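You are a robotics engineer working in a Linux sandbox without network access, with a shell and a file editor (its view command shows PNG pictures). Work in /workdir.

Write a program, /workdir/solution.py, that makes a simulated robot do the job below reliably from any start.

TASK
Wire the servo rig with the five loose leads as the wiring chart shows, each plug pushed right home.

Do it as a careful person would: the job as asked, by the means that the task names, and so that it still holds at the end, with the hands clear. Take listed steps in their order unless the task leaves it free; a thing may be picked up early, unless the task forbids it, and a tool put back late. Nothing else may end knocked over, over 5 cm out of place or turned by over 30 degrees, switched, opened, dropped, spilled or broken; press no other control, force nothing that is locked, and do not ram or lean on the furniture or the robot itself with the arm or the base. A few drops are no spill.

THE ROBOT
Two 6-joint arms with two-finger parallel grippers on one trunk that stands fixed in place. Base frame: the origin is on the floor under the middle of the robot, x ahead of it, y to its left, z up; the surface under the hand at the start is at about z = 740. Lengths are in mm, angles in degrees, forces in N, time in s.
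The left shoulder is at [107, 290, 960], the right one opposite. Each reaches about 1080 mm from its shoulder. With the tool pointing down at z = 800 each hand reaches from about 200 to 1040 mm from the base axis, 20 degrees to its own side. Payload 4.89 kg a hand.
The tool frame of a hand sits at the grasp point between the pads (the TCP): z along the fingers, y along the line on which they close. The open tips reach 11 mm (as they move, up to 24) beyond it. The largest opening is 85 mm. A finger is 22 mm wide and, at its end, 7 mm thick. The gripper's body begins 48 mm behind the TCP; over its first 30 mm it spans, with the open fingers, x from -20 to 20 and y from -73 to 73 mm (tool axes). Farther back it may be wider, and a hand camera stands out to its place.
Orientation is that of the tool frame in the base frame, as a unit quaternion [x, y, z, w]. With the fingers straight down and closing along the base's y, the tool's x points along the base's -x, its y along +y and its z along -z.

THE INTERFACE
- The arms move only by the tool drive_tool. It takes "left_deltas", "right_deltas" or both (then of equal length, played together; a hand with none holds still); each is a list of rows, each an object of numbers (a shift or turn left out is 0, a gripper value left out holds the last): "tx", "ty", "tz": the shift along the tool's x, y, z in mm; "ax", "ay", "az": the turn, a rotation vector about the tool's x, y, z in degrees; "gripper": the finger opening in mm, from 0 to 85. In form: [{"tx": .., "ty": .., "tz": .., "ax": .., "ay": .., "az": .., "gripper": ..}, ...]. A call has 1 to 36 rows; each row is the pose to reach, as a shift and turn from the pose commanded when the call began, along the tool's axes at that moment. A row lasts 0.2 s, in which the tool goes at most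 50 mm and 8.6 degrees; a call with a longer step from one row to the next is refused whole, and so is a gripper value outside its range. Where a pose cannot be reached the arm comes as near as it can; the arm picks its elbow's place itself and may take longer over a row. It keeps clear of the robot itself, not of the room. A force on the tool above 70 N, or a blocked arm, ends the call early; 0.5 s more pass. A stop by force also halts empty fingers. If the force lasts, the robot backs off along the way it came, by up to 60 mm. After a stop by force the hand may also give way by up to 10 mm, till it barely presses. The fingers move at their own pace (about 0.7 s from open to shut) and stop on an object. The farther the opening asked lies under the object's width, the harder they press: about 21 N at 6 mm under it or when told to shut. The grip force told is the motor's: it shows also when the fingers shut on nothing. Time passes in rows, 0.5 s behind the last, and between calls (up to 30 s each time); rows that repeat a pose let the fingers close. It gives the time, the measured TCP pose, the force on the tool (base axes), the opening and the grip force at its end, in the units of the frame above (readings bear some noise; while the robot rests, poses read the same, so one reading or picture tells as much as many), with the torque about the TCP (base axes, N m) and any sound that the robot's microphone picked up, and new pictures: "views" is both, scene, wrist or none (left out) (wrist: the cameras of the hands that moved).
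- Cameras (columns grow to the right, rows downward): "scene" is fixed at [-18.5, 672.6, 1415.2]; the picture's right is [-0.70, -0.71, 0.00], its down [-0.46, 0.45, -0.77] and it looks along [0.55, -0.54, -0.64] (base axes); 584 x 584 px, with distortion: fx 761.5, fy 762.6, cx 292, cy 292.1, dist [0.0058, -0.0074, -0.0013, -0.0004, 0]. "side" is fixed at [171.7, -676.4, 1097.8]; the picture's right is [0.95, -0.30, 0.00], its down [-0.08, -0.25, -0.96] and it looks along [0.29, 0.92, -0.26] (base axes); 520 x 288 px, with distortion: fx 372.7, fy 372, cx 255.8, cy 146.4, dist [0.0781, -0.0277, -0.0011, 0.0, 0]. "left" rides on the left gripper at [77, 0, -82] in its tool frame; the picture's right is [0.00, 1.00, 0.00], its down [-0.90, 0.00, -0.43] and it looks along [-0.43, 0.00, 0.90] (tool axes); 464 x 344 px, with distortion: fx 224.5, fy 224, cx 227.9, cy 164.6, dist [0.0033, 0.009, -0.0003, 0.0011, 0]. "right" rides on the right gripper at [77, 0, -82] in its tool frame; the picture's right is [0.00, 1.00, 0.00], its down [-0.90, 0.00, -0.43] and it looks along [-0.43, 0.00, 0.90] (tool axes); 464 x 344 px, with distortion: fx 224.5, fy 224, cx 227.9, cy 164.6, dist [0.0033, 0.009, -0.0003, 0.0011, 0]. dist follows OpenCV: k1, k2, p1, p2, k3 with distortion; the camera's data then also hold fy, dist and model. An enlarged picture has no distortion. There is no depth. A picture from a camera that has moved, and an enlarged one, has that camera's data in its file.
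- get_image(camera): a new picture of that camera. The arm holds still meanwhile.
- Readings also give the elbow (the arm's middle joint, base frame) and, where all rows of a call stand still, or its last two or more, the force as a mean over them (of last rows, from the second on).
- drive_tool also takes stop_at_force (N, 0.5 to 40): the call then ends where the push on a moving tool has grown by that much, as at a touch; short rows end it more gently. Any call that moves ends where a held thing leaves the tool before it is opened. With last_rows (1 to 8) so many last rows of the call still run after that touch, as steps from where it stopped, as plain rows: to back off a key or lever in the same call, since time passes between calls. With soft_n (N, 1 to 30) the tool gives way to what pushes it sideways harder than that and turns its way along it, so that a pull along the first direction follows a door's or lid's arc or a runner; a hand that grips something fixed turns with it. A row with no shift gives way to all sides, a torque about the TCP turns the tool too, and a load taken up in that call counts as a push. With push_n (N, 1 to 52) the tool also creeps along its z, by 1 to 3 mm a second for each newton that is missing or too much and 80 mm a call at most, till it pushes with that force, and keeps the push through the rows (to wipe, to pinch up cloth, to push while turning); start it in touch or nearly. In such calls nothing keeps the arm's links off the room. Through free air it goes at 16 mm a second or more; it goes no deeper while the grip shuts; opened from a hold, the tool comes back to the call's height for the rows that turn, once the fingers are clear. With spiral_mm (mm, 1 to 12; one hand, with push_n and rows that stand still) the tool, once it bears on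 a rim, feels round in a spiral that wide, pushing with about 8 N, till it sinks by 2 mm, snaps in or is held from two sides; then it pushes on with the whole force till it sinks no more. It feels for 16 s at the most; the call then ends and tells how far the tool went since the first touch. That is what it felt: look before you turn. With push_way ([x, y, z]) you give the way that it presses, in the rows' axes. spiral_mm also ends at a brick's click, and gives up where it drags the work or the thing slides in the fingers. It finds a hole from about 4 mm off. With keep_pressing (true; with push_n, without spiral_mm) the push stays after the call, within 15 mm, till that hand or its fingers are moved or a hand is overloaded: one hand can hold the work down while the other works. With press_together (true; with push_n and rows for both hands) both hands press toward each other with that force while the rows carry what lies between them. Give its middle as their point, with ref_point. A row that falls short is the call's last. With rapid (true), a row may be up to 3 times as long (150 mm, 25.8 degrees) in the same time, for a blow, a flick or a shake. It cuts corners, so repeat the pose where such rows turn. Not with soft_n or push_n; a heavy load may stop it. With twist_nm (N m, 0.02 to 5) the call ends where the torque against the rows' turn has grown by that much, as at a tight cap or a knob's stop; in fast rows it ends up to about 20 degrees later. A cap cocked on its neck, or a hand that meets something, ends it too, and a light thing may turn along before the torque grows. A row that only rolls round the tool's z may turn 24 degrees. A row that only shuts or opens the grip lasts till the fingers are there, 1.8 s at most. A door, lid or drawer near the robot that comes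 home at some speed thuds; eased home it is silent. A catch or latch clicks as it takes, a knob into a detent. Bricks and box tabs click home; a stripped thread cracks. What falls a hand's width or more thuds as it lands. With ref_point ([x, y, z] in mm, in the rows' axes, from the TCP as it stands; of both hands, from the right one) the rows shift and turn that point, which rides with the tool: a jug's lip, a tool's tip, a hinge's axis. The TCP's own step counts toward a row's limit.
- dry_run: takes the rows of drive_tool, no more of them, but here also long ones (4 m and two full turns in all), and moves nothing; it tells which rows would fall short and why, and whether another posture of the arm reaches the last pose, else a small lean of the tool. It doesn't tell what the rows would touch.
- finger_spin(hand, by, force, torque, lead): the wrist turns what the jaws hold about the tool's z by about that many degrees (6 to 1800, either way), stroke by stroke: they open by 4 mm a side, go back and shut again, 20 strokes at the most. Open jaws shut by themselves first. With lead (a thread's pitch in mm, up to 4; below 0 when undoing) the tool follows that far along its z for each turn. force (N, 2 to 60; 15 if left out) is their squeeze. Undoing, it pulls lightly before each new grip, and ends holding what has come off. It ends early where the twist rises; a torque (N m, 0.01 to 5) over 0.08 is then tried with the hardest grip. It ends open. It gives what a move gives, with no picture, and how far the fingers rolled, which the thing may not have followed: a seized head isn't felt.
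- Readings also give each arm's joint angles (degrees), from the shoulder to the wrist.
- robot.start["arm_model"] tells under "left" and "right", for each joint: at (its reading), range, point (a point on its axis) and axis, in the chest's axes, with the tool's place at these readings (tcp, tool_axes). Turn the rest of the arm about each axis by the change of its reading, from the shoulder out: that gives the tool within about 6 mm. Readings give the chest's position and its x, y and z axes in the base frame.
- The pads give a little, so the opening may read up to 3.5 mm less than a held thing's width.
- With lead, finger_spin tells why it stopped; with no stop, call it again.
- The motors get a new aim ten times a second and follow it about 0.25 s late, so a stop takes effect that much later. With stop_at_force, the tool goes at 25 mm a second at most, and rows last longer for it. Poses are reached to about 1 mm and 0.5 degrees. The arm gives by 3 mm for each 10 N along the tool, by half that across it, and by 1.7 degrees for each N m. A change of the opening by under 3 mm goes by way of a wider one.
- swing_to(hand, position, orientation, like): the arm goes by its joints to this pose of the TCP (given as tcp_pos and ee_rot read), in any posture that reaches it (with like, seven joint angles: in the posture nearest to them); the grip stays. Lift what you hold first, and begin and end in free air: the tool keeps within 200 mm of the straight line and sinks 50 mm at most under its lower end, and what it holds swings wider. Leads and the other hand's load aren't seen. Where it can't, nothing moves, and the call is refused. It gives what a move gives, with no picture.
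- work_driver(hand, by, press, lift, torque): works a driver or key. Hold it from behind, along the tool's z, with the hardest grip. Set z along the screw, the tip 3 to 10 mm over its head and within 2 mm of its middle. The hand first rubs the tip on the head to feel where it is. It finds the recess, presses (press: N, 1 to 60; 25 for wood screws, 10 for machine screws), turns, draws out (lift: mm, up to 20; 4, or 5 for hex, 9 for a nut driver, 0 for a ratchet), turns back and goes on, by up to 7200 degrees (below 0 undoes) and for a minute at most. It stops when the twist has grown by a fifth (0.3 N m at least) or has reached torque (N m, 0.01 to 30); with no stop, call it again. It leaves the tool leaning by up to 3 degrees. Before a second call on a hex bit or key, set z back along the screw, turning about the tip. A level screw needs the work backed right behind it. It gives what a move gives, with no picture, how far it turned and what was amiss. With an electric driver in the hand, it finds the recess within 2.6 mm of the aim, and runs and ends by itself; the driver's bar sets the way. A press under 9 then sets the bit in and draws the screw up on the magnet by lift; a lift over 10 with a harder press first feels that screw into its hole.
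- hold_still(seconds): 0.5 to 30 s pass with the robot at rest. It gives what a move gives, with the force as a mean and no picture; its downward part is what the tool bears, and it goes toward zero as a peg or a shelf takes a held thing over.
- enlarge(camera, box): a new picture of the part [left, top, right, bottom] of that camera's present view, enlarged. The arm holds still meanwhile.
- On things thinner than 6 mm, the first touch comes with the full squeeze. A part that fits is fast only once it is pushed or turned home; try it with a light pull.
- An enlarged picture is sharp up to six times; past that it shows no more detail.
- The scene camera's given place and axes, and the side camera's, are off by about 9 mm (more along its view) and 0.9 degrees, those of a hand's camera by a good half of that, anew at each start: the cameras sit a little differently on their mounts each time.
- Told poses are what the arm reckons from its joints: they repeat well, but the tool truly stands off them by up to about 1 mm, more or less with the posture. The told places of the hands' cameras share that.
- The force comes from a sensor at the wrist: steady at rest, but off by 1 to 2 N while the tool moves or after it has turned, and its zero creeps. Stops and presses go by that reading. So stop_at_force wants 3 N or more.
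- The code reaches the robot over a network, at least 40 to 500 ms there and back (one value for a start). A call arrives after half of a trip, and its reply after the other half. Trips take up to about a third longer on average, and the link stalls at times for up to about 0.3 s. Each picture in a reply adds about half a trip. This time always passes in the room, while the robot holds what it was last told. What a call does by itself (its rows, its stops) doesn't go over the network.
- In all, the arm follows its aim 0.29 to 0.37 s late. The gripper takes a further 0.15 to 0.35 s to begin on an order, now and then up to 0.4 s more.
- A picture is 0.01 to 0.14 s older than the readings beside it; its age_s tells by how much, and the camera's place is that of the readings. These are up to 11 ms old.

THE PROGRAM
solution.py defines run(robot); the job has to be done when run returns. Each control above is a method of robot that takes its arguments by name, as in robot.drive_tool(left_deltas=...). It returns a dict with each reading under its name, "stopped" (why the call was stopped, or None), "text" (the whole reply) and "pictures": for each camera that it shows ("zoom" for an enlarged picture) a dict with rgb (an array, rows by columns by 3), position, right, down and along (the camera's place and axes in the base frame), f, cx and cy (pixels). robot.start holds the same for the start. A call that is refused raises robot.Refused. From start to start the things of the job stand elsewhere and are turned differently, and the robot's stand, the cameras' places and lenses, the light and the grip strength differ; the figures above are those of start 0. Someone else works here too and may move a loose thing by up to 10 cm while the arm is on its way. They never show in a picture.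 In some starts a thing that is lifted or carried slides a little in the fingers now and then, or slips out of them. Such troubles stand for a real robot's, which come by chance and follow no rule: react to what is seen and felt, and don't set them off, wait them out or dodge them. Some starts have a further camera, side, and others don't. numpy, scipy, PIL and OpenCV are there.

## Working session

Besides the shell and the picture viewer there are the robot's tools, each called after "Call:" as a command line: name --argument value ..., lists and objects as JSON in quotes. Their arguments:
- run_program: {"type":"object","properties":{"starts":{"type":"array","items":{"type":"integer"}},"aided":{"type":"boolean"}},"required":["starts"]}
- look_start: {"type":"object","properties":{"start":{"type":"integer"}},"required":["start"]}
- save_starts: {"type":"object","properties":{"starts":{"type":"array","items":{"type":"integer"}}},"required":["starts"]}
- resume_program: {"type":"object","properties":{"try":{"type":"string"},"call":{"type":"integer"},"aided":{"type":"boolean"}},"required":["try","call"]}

Start 0 reads:
clock: 0.0
left_tcp_pos: [493.5, 434.5, 1070.2]
left_ee_rot: [0.0, 1.0, 0.0, 0.0]
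left_contact_force: [0.0, 0.0, 0.0]
left_ft_torque: [0.0, 0.0, 0.0]
left_width: 85.1
left_grip_force: 0.0
left_joint angles: [-19.9, -10.0, 0.0, 109.8, 99.8, 90.0, -19.9]
left_elbow: [-7.1, 388.0, 1379.0]
right_tcp_pos: [597.9, -116.0, 1068.1]
right_ee_rot: [-0.002, 1.0, 0.0, 0.0]
right_contact_force: [0.0, 0.0, 0.0]
right_ft_torque: [0.0, 0.0, 0.0]
right_width: 85.1
right_grip_force: 0.0
right_joint angles: [16.9, 15.8, 0.0, 82.8, 98.6, 90.0, 16.8]
right_elbow: [169.2, -380.0, 1369.1]
chest position: [-0.0, -0.2, 960.0]
chest axes: [[1.0, 0.0, 0.0], [0.0, 1.0, 0.0], [0.0, 0.0, 1.0]]
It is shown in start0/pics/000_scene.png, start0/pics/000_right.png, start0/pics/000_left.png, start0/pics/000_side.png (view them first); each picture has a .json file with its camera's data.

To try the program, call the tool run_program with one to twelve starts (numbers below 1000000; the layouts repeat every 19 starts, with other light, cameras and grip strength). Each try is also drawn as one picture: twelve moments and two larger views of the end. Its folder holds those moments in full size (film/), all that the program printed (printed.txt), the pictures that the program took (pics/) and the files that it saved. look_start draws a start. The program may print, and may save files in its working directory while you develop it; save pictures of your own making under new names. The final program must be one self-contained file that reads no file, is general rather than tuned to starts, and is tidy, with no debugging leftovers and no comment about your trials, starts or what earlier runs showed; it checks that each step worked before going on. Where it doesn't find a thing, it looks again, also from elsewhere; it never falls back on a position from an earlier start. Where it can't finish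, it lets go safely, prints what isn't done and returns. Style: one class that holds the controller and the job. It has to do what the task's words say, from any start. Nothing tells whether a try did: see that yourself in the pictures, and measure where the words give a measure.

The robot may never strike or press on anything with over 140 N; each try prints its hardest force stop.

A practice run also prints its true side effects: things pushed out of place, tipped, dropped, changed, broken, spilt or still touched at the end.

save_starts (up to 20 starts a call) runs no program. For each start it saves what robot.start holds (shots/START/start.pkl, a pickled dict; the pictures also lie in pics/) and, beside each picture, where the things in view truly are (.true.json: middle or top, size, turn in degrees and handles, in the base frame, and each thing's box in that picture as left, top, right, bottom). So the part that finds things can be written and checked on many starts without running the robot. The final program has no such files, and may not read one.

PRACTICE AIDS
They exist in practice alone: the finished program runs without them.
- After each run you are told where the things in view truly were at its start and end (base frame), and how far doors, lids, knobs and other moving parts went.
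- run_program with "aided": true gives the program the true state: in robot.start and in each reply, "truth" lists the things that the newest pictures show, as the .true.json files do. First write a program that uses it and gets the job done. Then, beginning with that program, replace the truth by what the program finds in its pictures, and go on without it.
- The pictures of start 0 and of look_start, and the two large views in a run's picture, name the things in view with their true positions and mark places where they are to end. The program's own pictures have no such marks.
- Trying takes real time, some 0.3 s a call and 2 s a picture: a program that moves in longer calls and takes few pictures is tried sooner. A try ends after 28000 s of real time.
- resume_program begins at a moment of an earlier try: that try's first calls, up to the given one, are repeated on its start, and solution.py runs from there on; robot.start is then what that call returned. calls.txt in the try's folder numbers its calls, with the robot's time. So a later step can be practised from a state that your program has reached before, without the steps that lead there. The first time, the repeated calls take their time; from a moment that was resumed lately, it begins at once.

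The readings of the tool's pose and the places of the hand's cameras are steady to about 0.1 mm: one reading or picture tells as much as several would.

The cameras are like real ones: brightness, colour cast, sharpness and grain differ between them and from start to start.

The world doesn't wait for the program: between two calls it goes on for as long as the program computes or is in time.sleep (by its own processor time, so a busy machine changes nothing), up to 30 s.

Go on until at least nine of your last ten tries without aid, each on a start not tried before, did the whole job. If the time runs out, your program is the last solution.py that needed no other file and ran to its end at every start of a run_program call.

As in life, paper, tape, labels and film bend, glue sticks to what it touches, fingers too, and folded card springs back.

```bash
cd /workdir; ls -laR . | head -50; cat start0/pics/*.json; nproc; free -g; python3 -c "import cv2, numpy, scipy; print(cv2.__version__, numpy.__version__, scipy.__version__)"
```

```text
.:
total 16
drwxr-xr-x  4 agent agent 4096 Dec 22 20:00 .
drwxr-xr-x 22 root  root  4096 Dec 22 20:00 ..
drwxr-xr-x  2 agent agent 4096 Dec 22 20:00 pics
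drwxr-xr-x  3 agent agent 4096 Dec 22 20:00 start0

./pics:
total 8
drwxr-xr-x 2 agent agent 4096 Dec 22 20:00 .
drwxr-xr-x 4 agent agent 4096 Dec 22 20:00 ..

./start0:
total 12
drwxr-xr-x 3 agent agent 4096 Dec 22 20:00 .
drwxr-xr-x 4 agent agent 4096 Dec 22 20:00 ..
drwxr-xr-x 2 agent agent 4096 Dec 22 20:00 pics

./start0/pics:
total 1160
drwxr-xr-x 2 agent agent   4096 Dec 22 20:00 .
drwxr-xr-x 3 agent agent   4096 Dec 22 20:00 ..
-rw-r--r-- 1 agent agent    271 Jan  1  1970 000_left.json
-rw-r--r-- 1 agent agent 247001 Jan  1  1970 000_left.png
-rw-r--r-- 1 agent agent    273 Jan  1  1970 000_right.json
-rw-r--r-- 1 agent agent 232380 Jan  1  1970 000_right.png
-rw-r--r-- 1 agent agent    277 Jan  1  1970 000_scene.json
-rw-r--r-- 1 agent agent 465849 Jan  1  1970 000_scene.png
-rw-r--r-- 1 agent agent    270 Jan  1  1970 000_side.json
-rw-r--r-- 1 agent agent 211260 Jan  1  1970 000_side.png
{"position": [416.0, 435.2, 1151.1], "right": [-0.0001, 1.0, -0.0012], "down": [0.9027, 0.0007, 0.4301], "along": [0.4301, -0.001, -0.9027], "f": 224.5, "cx": 227.9, "cy": 164.6, "fy": 224.0, "dist": [0.0033, 0.009, -0.0003, 0.0011, 0], "model": "radial", "age_s": 0.039}{"position": [520.8, -116.4, 1150.3], "right": [-0.0031, 1.0, -0.0017], "down": [0.9031, 0.0035, 0.4293], "along": [0.4293, -0.0003, -0.9031], "f": 224.5, "cx": 227.9, "cy": 164.6, "fy": 224.0, "dist": [0.0033, 0.009, -0.0003, 0.0011, 0], "model": "radial", "age_s": 0.047}{"position": [-18.5, 672.6, 1415.2], "right": [-0.7036, -0.7106, 0.0], "down": [-0.4552, 0.4507, -0.7679], "along": [0.5456, -0.5403, -0.6406], "f": 761.5, "cx": 292.0, "cy": 292.1, "fy": 762.6, "dist": [0.0058, -0.0074, -0.0013, -0.0004, 0], "model": "radial", "age_s": 0.095}{"position": [171.7, -676.4, 1097.8], "right": [0.9525, -0.3044, 0.0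], "down": [-0.08, -0.2503, -0.9649], "along": [0.2937, 0.9191, -0.2628], "f": 372.7, "cx": 255.8, "cy": 146.4, "fy": 372.0, "dist": [0.0781, -0.0277, -0.0011, 0.0, 0], "model": "radial", "age_s": 0.05}2
               total        used        free      shared  buff/cache   available
Mem:               3           0           3           0           0           3
Swap:              0           0           0
4.12.0 2.3.5 1.16.1
```

View /workdir/start0/pics/000_scene.png

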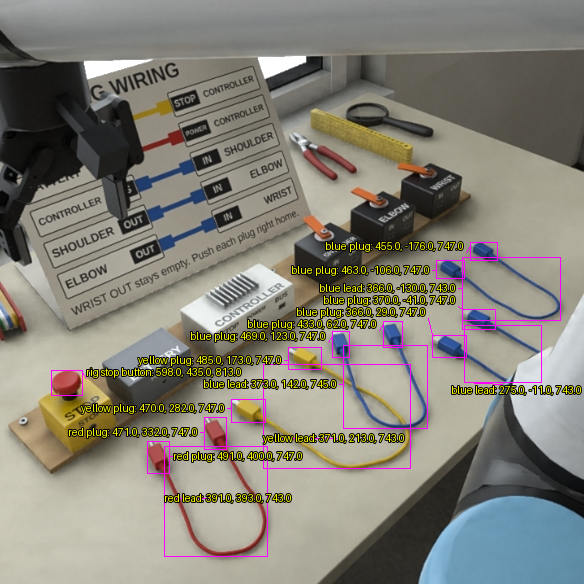

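View /workdir/start0/pics/000_right.png

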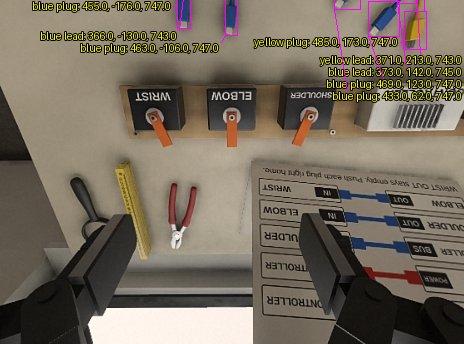

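View /workdir/start0/pics/000_left.png

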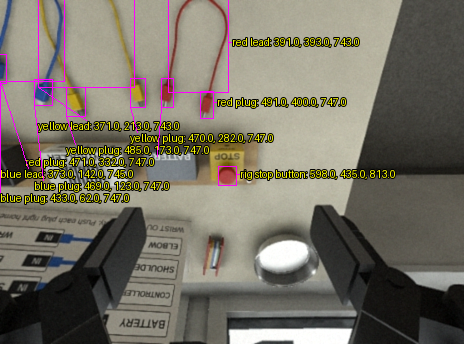

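View /workdir/start0/pics/000_side.png

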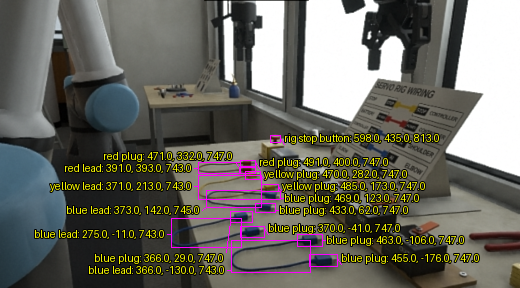

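Call:
save_starts --starts '[0,1,2,3,4,5,6,7,8,9,10,11,12,13,14,15,16,17,18]'

```text
shots/0: start.pkl, pics/000_scene.true.json, pics/000_right.true.json, pics/000_left.true.json, pics/000_side.true.json
shots/1: start.pkl, pics/000_scene.true.json, pics/000_right.true.json, pics/000_left.true.json, pics/000_side.true.json
shots/2: start.pkl, pics/000_scene.true.json, pics/000_right.true.json, pics/000_left.true.json, pics/000_side.true.json
shots/3: start.pkl, pics/000_scene.true.json, pics/000_right.true.json, pics/000_left.true.json, pics/000_side.true.json
shots/4: start.pkl, pics/000_scene.true.json, pics/000_right.true.json, pics/000_left.true.json, pics/000_side.true.json
shots/5: start.pkl, pics/000_scene.true.json, pics/000_right.true.json, pics/000_left.true.json, pics/000_side.true.json
shots/6: start.pkl, pics/000_scene.true.json, pics/000_right.true.json, pics/000_left.true.json, pics/000_side.true.json
shots/7: start.pkl, pics/000_scene.true.json, pics/000_right.true.json, pics/000_left.true.json, pics/000_side.true.json
shots/8: start.pkl, pics/000_scene.true.json, pics/000_right.true.json, pics/000_left.true.json, pics/000_side.true.json
shots/9: start.pkl, pics/000_scene.true.json, pics/000_right.true.json, pics/000_left.true.json, pics/000_side.true.json
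shots/10: start.pkl, pics/000_scene.true.json, pics/000_right.true.json, pics/000_left.true.json, pics/000_side.true.json
shots/11: start.pkl, pics/000_scene.true.json, pics/000_right.true.json, pics/000_left.true.json, pics/000_side.true.json
shots/12: start.pkl, pics/000_scene.true.json, pics/000_right.true.json, pics/000_left.true.json, pics/000_side.true.json
shots/13: start.pkl, pics/000_scene.true.json, pics/000_right.true.json, pics/000_left.true.json, pics/000_side.true.json
shots/14: start.pkl, pics/000_scene.true.json, pics/000_right.true.json, pics/000_left.true.json, pics/000_side.true.json
shots/15: start.pkl, pics/000_scene.true.json, pics/000_right.true.json, pics/000_left.true.json, pics/000_side.true.json
shots/16: start.pkl, pics/000_scene.true.json, pics/000_right.true.json, pics/000_left.true.json, pics/000_side.true.json
shots/17: start.pkl, pics/000_scene.true.json, pics/000_right.true.json, pics/000_left.true.json, pics/000_side.true.json
shots/18: start.pkl, pics/000_scene.true.json, pics/000_right.true.json, pics/000_left.true.json, pics/000_side.true.json
```

```bash
cd /workdir; ls -R shots/0 shots/1; cat shots/0/pics/000_scene.true.json; python3 -c "
import pickle
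s=pickle.load(open('shots/0/start.pkl','rb'))
for k,v in s.items():
    if k=='pictures':
        for c,p in v.items(): print(c,{a:(b if a!='rgb' else b.shape) for a,b in p.items()})
    else: print(k,repr(v))
"
```

```text
shots/0:
pics
start.pkl

shots/0/pics:
000_left.json
000_left.png
000_left.true.json
000_right.json
000_right.png
000_right.true.json
000_scene.json
000_scene.png
000_scene.true.json
000_side.json
000_side.png
000_side.true.json

shots/1:
pics
start.pkl

shots/1/pics:
000_left.json
000_left.png
000_left.true.json
000_right.json
000_right.png
000_right.true.json
000_scene.json
000_scene.png
000_scene.true.json
000_side.json
000_side.png
000_side.true.json
{"time_s": 0.0, "things": [{"name": "yellow lead", "centre": [371.0, 213.0, 743.0], "corners": [[328.0, 254.0, 742.0], [320.0, 173.0, 742.0], [463.0, 171.0, 747.0], [449.0, 279.0, 747.0]], "top_z": 747.0, "box": [263, 364, 410, 468]}, {"name": "yellow plug", "centre": [470.0, 282.0, 747.0], "size": [16.0, 14.0, 48.0], "yaw": -82.0, "tilt": 90, "foot_top_z": [740.0, 754.0], "box": [231, 399, 265, 422]}, {"name": "yellow plug", "centre": [485.0, 173.0, 747.0], "size": [16.0, 14.0, 48.0], "yaw": -83.0, "tilt": 90, "foot_top_z": [740.0, 754.0], "box": [288, 347, 321, 369]}, {"name": "red lead", "centre": [391.0, 393.0, 743.0], "corners": [[338.0, 383.0, 742.0], [450.0, 339.0, 747.0], [470.0, 406.0, 747.0], [355.0, 431.0, 742.0]], "top_z": 747.0, "box": [164, 446, 267, 556]}, {"name": "red plug", "centre": [491.0, 400.0, 747.0], "size": [16.0, 14.0, 48.0], "yaw": -106.0, "tilt": 90, "foot_top_z": [740.0, 754.0], "box": [147, 441, 169, 473]}, {"name": "red plug", "centre": [471.0, 332.0, 747.0], "size": [16.0, 14.0, 48.0], "yaw": -106.0, "tilt": 90, "foot_top_z": [740.0, 754.0], "box": [204, 417, 226, 449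]}, {"name": "blue lead", "centre": [373.0, 142.0, 745.0], "corners": [[316.0, 151.0, 744.0], [415.0, 73.0, 747.0], [452.0, 135.0, 748.0], [344.0, 188.0, 747.0]], "top_z": 748.0, "box": [343, 345, 427, 428]}, {"name": "blue plug", "centre": [469.0, 123.0, 747.0], "size": [16.0, 14.0, 46.0], "yaw": -124.0, "tilt": 88, "foot_top_z": [740.0, 755.0], "box": [332, 331, 349, 357]}, {"name": "blue plug", "centre": [433.0, 62.0, 747.0], "size": [16.0, 14.0, 46.0], "yaw": -121.0, "tilt": 90, "foot_top_z": [740.0, 754.0], "box": [383, 321, 402, 347]}, {"name": "blue lead", "centre": [275.0, -11.0, 743.0], "corners": [[225.0, 11.0, 741.0], [226.0, -39.0, 741.0], [349.0, -42.0, 747.0], [345.0, 28.0, 747.0]], "top_z": 747.0, "box": [464, 325, 541, 382]}, {"name": "blue plug", "centre": [366.0, 29.0, 747.0], "size": [16.0, 14.0, 46.0], "yaw": -87.0, "tilt": 90, "foot_top_z": [740.0, 754.0], "box": [432, 335, 466, 357]}, {"name": "blue plug", "centre": [370.0, -41.0, 747.0], "size": [16.0, 14.0, 46.0], "yaw": -87.0, "tilt": 90, "foot_top_z": [740.0, 754.0], "box": [462, 309, 495, 329]}, {"name": "blue lead", "centre": [366.0, -130.0, 743.0], "corners": [[313.0, -149.0, 742.0], [434.0, -173.0, 747.0], [442.0, -103.0, 747.0], [321.0, -100.0, 742.0]], "top_z": 747.0, "box": [462, 257, 560, 320]}, {"name": "blue plug", "centre": [463.0, -106.0, 747.0], "size": [16.0, 14.0, 46.0], "yaw": -97.0, "tilt": 90, "foot_top_z": [740.0, 754.0], "box": [436, 260, 464, 278]}, {"name": "blue plug", "centre": [455.0, -176.0, 747.0], "size": [16.0, 14.0, 46.0], "yaw": -97.0, "tilt": 90, "foot_top_z": [740.0, 754.0], "box": [470, 242, 497, 260]}, {"name": "rig stop button", "centre": [598.0, 435.0, 813.0], "handles": [[598.0, 435.0, 820.0]], "moves": "slides", "axis": [0.0, 0.0, -1.0], "now": -0.0, "shut_open":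 [0.0, 5.0], "box": [51, 370, 82, 395]}]}stopped None
text 'clock: 0.0\nleft_tcp_pos: [493.5, 434.5, 1070.2]\nleft_ee_rot: [0.0, 1.0, 0.0, 0.0]\nleft_contact_force: [0.0, 0.0, 0.0]\nleft_ft_torque: [0.0, 0.0, 0.0]\nleft_width: 85.1\nleft_grip_force: 0.0\nleft_joint angles: [-19.9, -10.0, 0.0, 109.8, 99.8, 90.0, -19.9]\nleft_elbow: [-7.1, 388.0, 1379.0]\nright_tcp_pos: [597.9, -116.0, 1068.1]\nright_ee_rot: [-0.002, 1.0, 0.0, 0.0]\nright_contact_force: [0.0, 0.0, 0.0]\nright_ft_torque: [0.0, 0.0, 0.0]\nright_width: 85.1\nright_grip_force: 0.0\nright_joint angles: [16.9, 15.8, 0.0, 82.8, 98.6, 90.0, 16.8]\nright_elbow: [169.2, -380.0, 1369.1]\nchest position: [-0.0, -0.2, 960.0]\nchest axes: [[1.0, 0.0, 0.0], [0.0, 1.0, 0.0], [0.0, 0.0, 1.0]]'
clock 0.0
left_tcp_pos [493.5, 434.5, 1070.2]
left_ee_rot [0.0, 1.0, 0.0, 0.0]
left_contact_force [0.0, 0.0, 0.0]
left_ft_torque [0.0, 0.0, 0.0]
left_width 85.1
left_grip_force 0.0
left_joint angles [-19.9, -10.0, 0.0, 109.8, 99.8, 90.0, -19.9]
left_elbow [-7.1, 388.0, 1379.0]
right_tcp_pos [597.9, -116.0, 1068.1]
right_ee_rot [-0.002, 1.0, 0.0, 0.0]
right_contact_force [0.0, 0.0, 0.0]
right_ft_torque [0.0, 0.0, 0.0]
right_width 85.1
right_grip_force 0.0
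right_joint angles [16.9, 15.8, 0.0, 82.8, 98.6, 90.0, 16.8]
right_elbow [169.2, -380.0, 1369.1]
chest position [-0.0, -0.2, 960.0]
chest axes [[1.0, 0.0, 0.0], [0.0, 1.0, 0.0], [0.0, 0.0, 1.0]]
scene {'position': array([ -18.5,  672.6, 1415.2]), 'right': array([-0.7036, -0.7106,  0.    ]), 'down': array([-0.4552,  0.4507, -0.7679]), 'along': array([ 0.5456, -0.5403, -0.6406]), 'f': 761.5, 'cx': 292.0, 'cy': 292.1, 'fy': 762.6, 'dist': array([ 0.0058, -0.0074, -0.0013, -0.0004,  0.    ]), 'model': 'radial', 'age_s': 0.095, 'rgb': (584, 584, 3)}
right {'position': array([ 520.8, -116.4, 1150.3]), 'right': array([-0.0031,  1.    , -0.0017]), 'down': array([0.9031, 0.0035, 0.4293]), 'along': array([ 4.293e-01, -3.000e-04, -9.031e-01]), 'f': 224.5, 'cx': 227.9, 'cy': 164.6, 'fy': 224.0, 'dist': array([ 0.0033,  0.009 , -0.0003,  0.0011,  0.    ]), 'model': 'radial', 'age_s': 0.047, 'rgb': (344, 464, 3)}
left {'position': array([ 416. ,  435.2, 1151.1]), 'right': array([-1.0e-04,  1.0e+00, -1.2e-03]), 'down': array([9.027e-01, 7.000e-04, 4.301e-01]), 'along': array([ 0.4301, -0.001 , -0.9027]), 'f': 224.5, 'cx': 227.9, 'cy': 164.6, 'fy': 224.0, 'dist': array([ 0.0033,  0.009 , -0.0003,  0.0011,  0.    ]), 'model': 'radial', 'age_s': 0.039, 'rgb': (344, 464, 3)}
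side {'position': array([ 171.7, -676.4, 1097.8]), 'right': array([ 0.9525, -0.3044,  0.    ]), 'down': array([-0.08  , -0.2503, -0.9649]), 'along': array([ 0.2937,  0.9191, -0.2628]), 'f': 372.7, 'cx': 255.8, 'cy': 146.4, 'fy': 372.0, 'dist': array([ 0.0781, -0.0277, -0.0011,  0.    ,  0.    ]), 'model': 'radial', 'age_s': 0.05, 'rgb': (288, 520, 3)}
arm_model {'left': {'at': [-19.91, -10.01, 0.0, 109.76, 99.75, 90.02, -19.9], 'range': [[-170.0, 170.0], [-95.0, 112.0], [0.0, 0.0], [2.0, 164.0], [-66.0, 273.0], [-170.0, 170.0], [-175.0, 175.0]], 'point': [[60.0, 420.0, 0.0], [107.0, 290.2, 0.0], [107.0, 290.2, 0.0], [-7.1, 388.3, 418.5], [356.2, 519.8, 352.1], [399.4, 400.4, 352.1], [493.4, 434.5, 252.1]], 'axis': [[0.0, 0.0, -1.0], [-0.3405, 0.9402, 0.0], [0.0, 0.0, 0.0], [-0.3405, 0.9402, 0.0], [0.3405, -0.9402, 0.0], [0.9402, 0.3405, 0.0], [0.0001, -0.0003, 1.0]], 'slides': [False, False, False, False, False, False, False], 'tcp': [493.4, 434.5, 110.1], 'tool_axes': [[-1.0, -0.0001, 0.0001], [-0.0001, 1.0, 0.0003], [-0.0001, 0.0003, -1.0]]}, 'right': {'at': [16.94, 15.8, 0.0, 82.8, 98.56, 89.99, 16.78], 'range': [[-170.0, 170.0], [-95.0, 112.0], [0.0, 0.0], [2.0, 164.0], [-66.0, 273.0], [-170.0, 170.0], [-175.0, 175.0]], 'point': [[60.0, -420.0, 0.0], [19.8, -288.0, 0.0], [19.8, -288.0, 0.0], [168.7, -379.6, 408.9], [539.5, -266.7, 350.3], [502.5, -145.2, 350.3], [598.1, -116.1, 250.2]], 'axis': [[0.0, 0.0, 1.0], [-0.2913, 0.9566, 0.0], [0.0, 0.0, 0.0], [-0.2913, 0.9566, 0.0], [0.2913, -0.9566, 0.0], [-0.9566, -0.2913, 0.0008], [-0.0008, 0.0, -1.0]], 'slides': [False, False, False, False, False, False, False], 'tcp': [598.0, -116.1, 108.2], 'tool_axes': [[-1.0, -0.0027, 0.0008], [-0.0027, 1.0, 0.0], [-0.0008, 0.0, -1.0]]}}
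```

```bash
cd /workdir; mkdir -p v; cat > mont.py <<'E'
import sys, cv2, numpy as np
def montage(ims, cols, scale=1.0, labels=None):
    ims=[cv2.resize(i,None,fx=scale,fy=scale,interpolation=cv2.INTER_AREA if scale<1 else cv2.INTER_CUBIC) if scale!=1 else i.copy() for i in ims]
    h=max(i.shape[0] for i in ims); w=max(i.shape[1] for i in ims)
    rows=(len(ims)+cols-1)//cols
    out=np.zeros((rows*h,cols*w,3),np.uint8)
    for k,i in enumerate(ims):
        if labels: cv2.putText(i,str(labels[k]),(4,16),0,0.5,(0,255,255),2)
        out[k//cols*h:k//cols*h+i.shape[0],k%cols*w:k%cols*w+i.shape[1]]=i
    return out
if __name__=='__main__':
    out,cols,scale=sys.argv[1],int(sys.argv[2]),float(sys.argv[3])
    fs=sys.argv[4:]
    cv2.imwrite(out,montage([cv2.imread(f) for f in fs],cols,scale,[f[-28:] for f in fs]))
E
python3 mont.py v/a.png 3 1 shots/{0,1,2,3,4,5}/pics/000_scene.png
python3 mont.py v/b.png 3 1 shots/{6,7,8,9,10,11}/pics/000_scene.png
python3 mont.py v/c.png 4 0.85 shots/{12,13,14,15,16,17,18}/pics/000_scene.png
```

```text
(no output)
```

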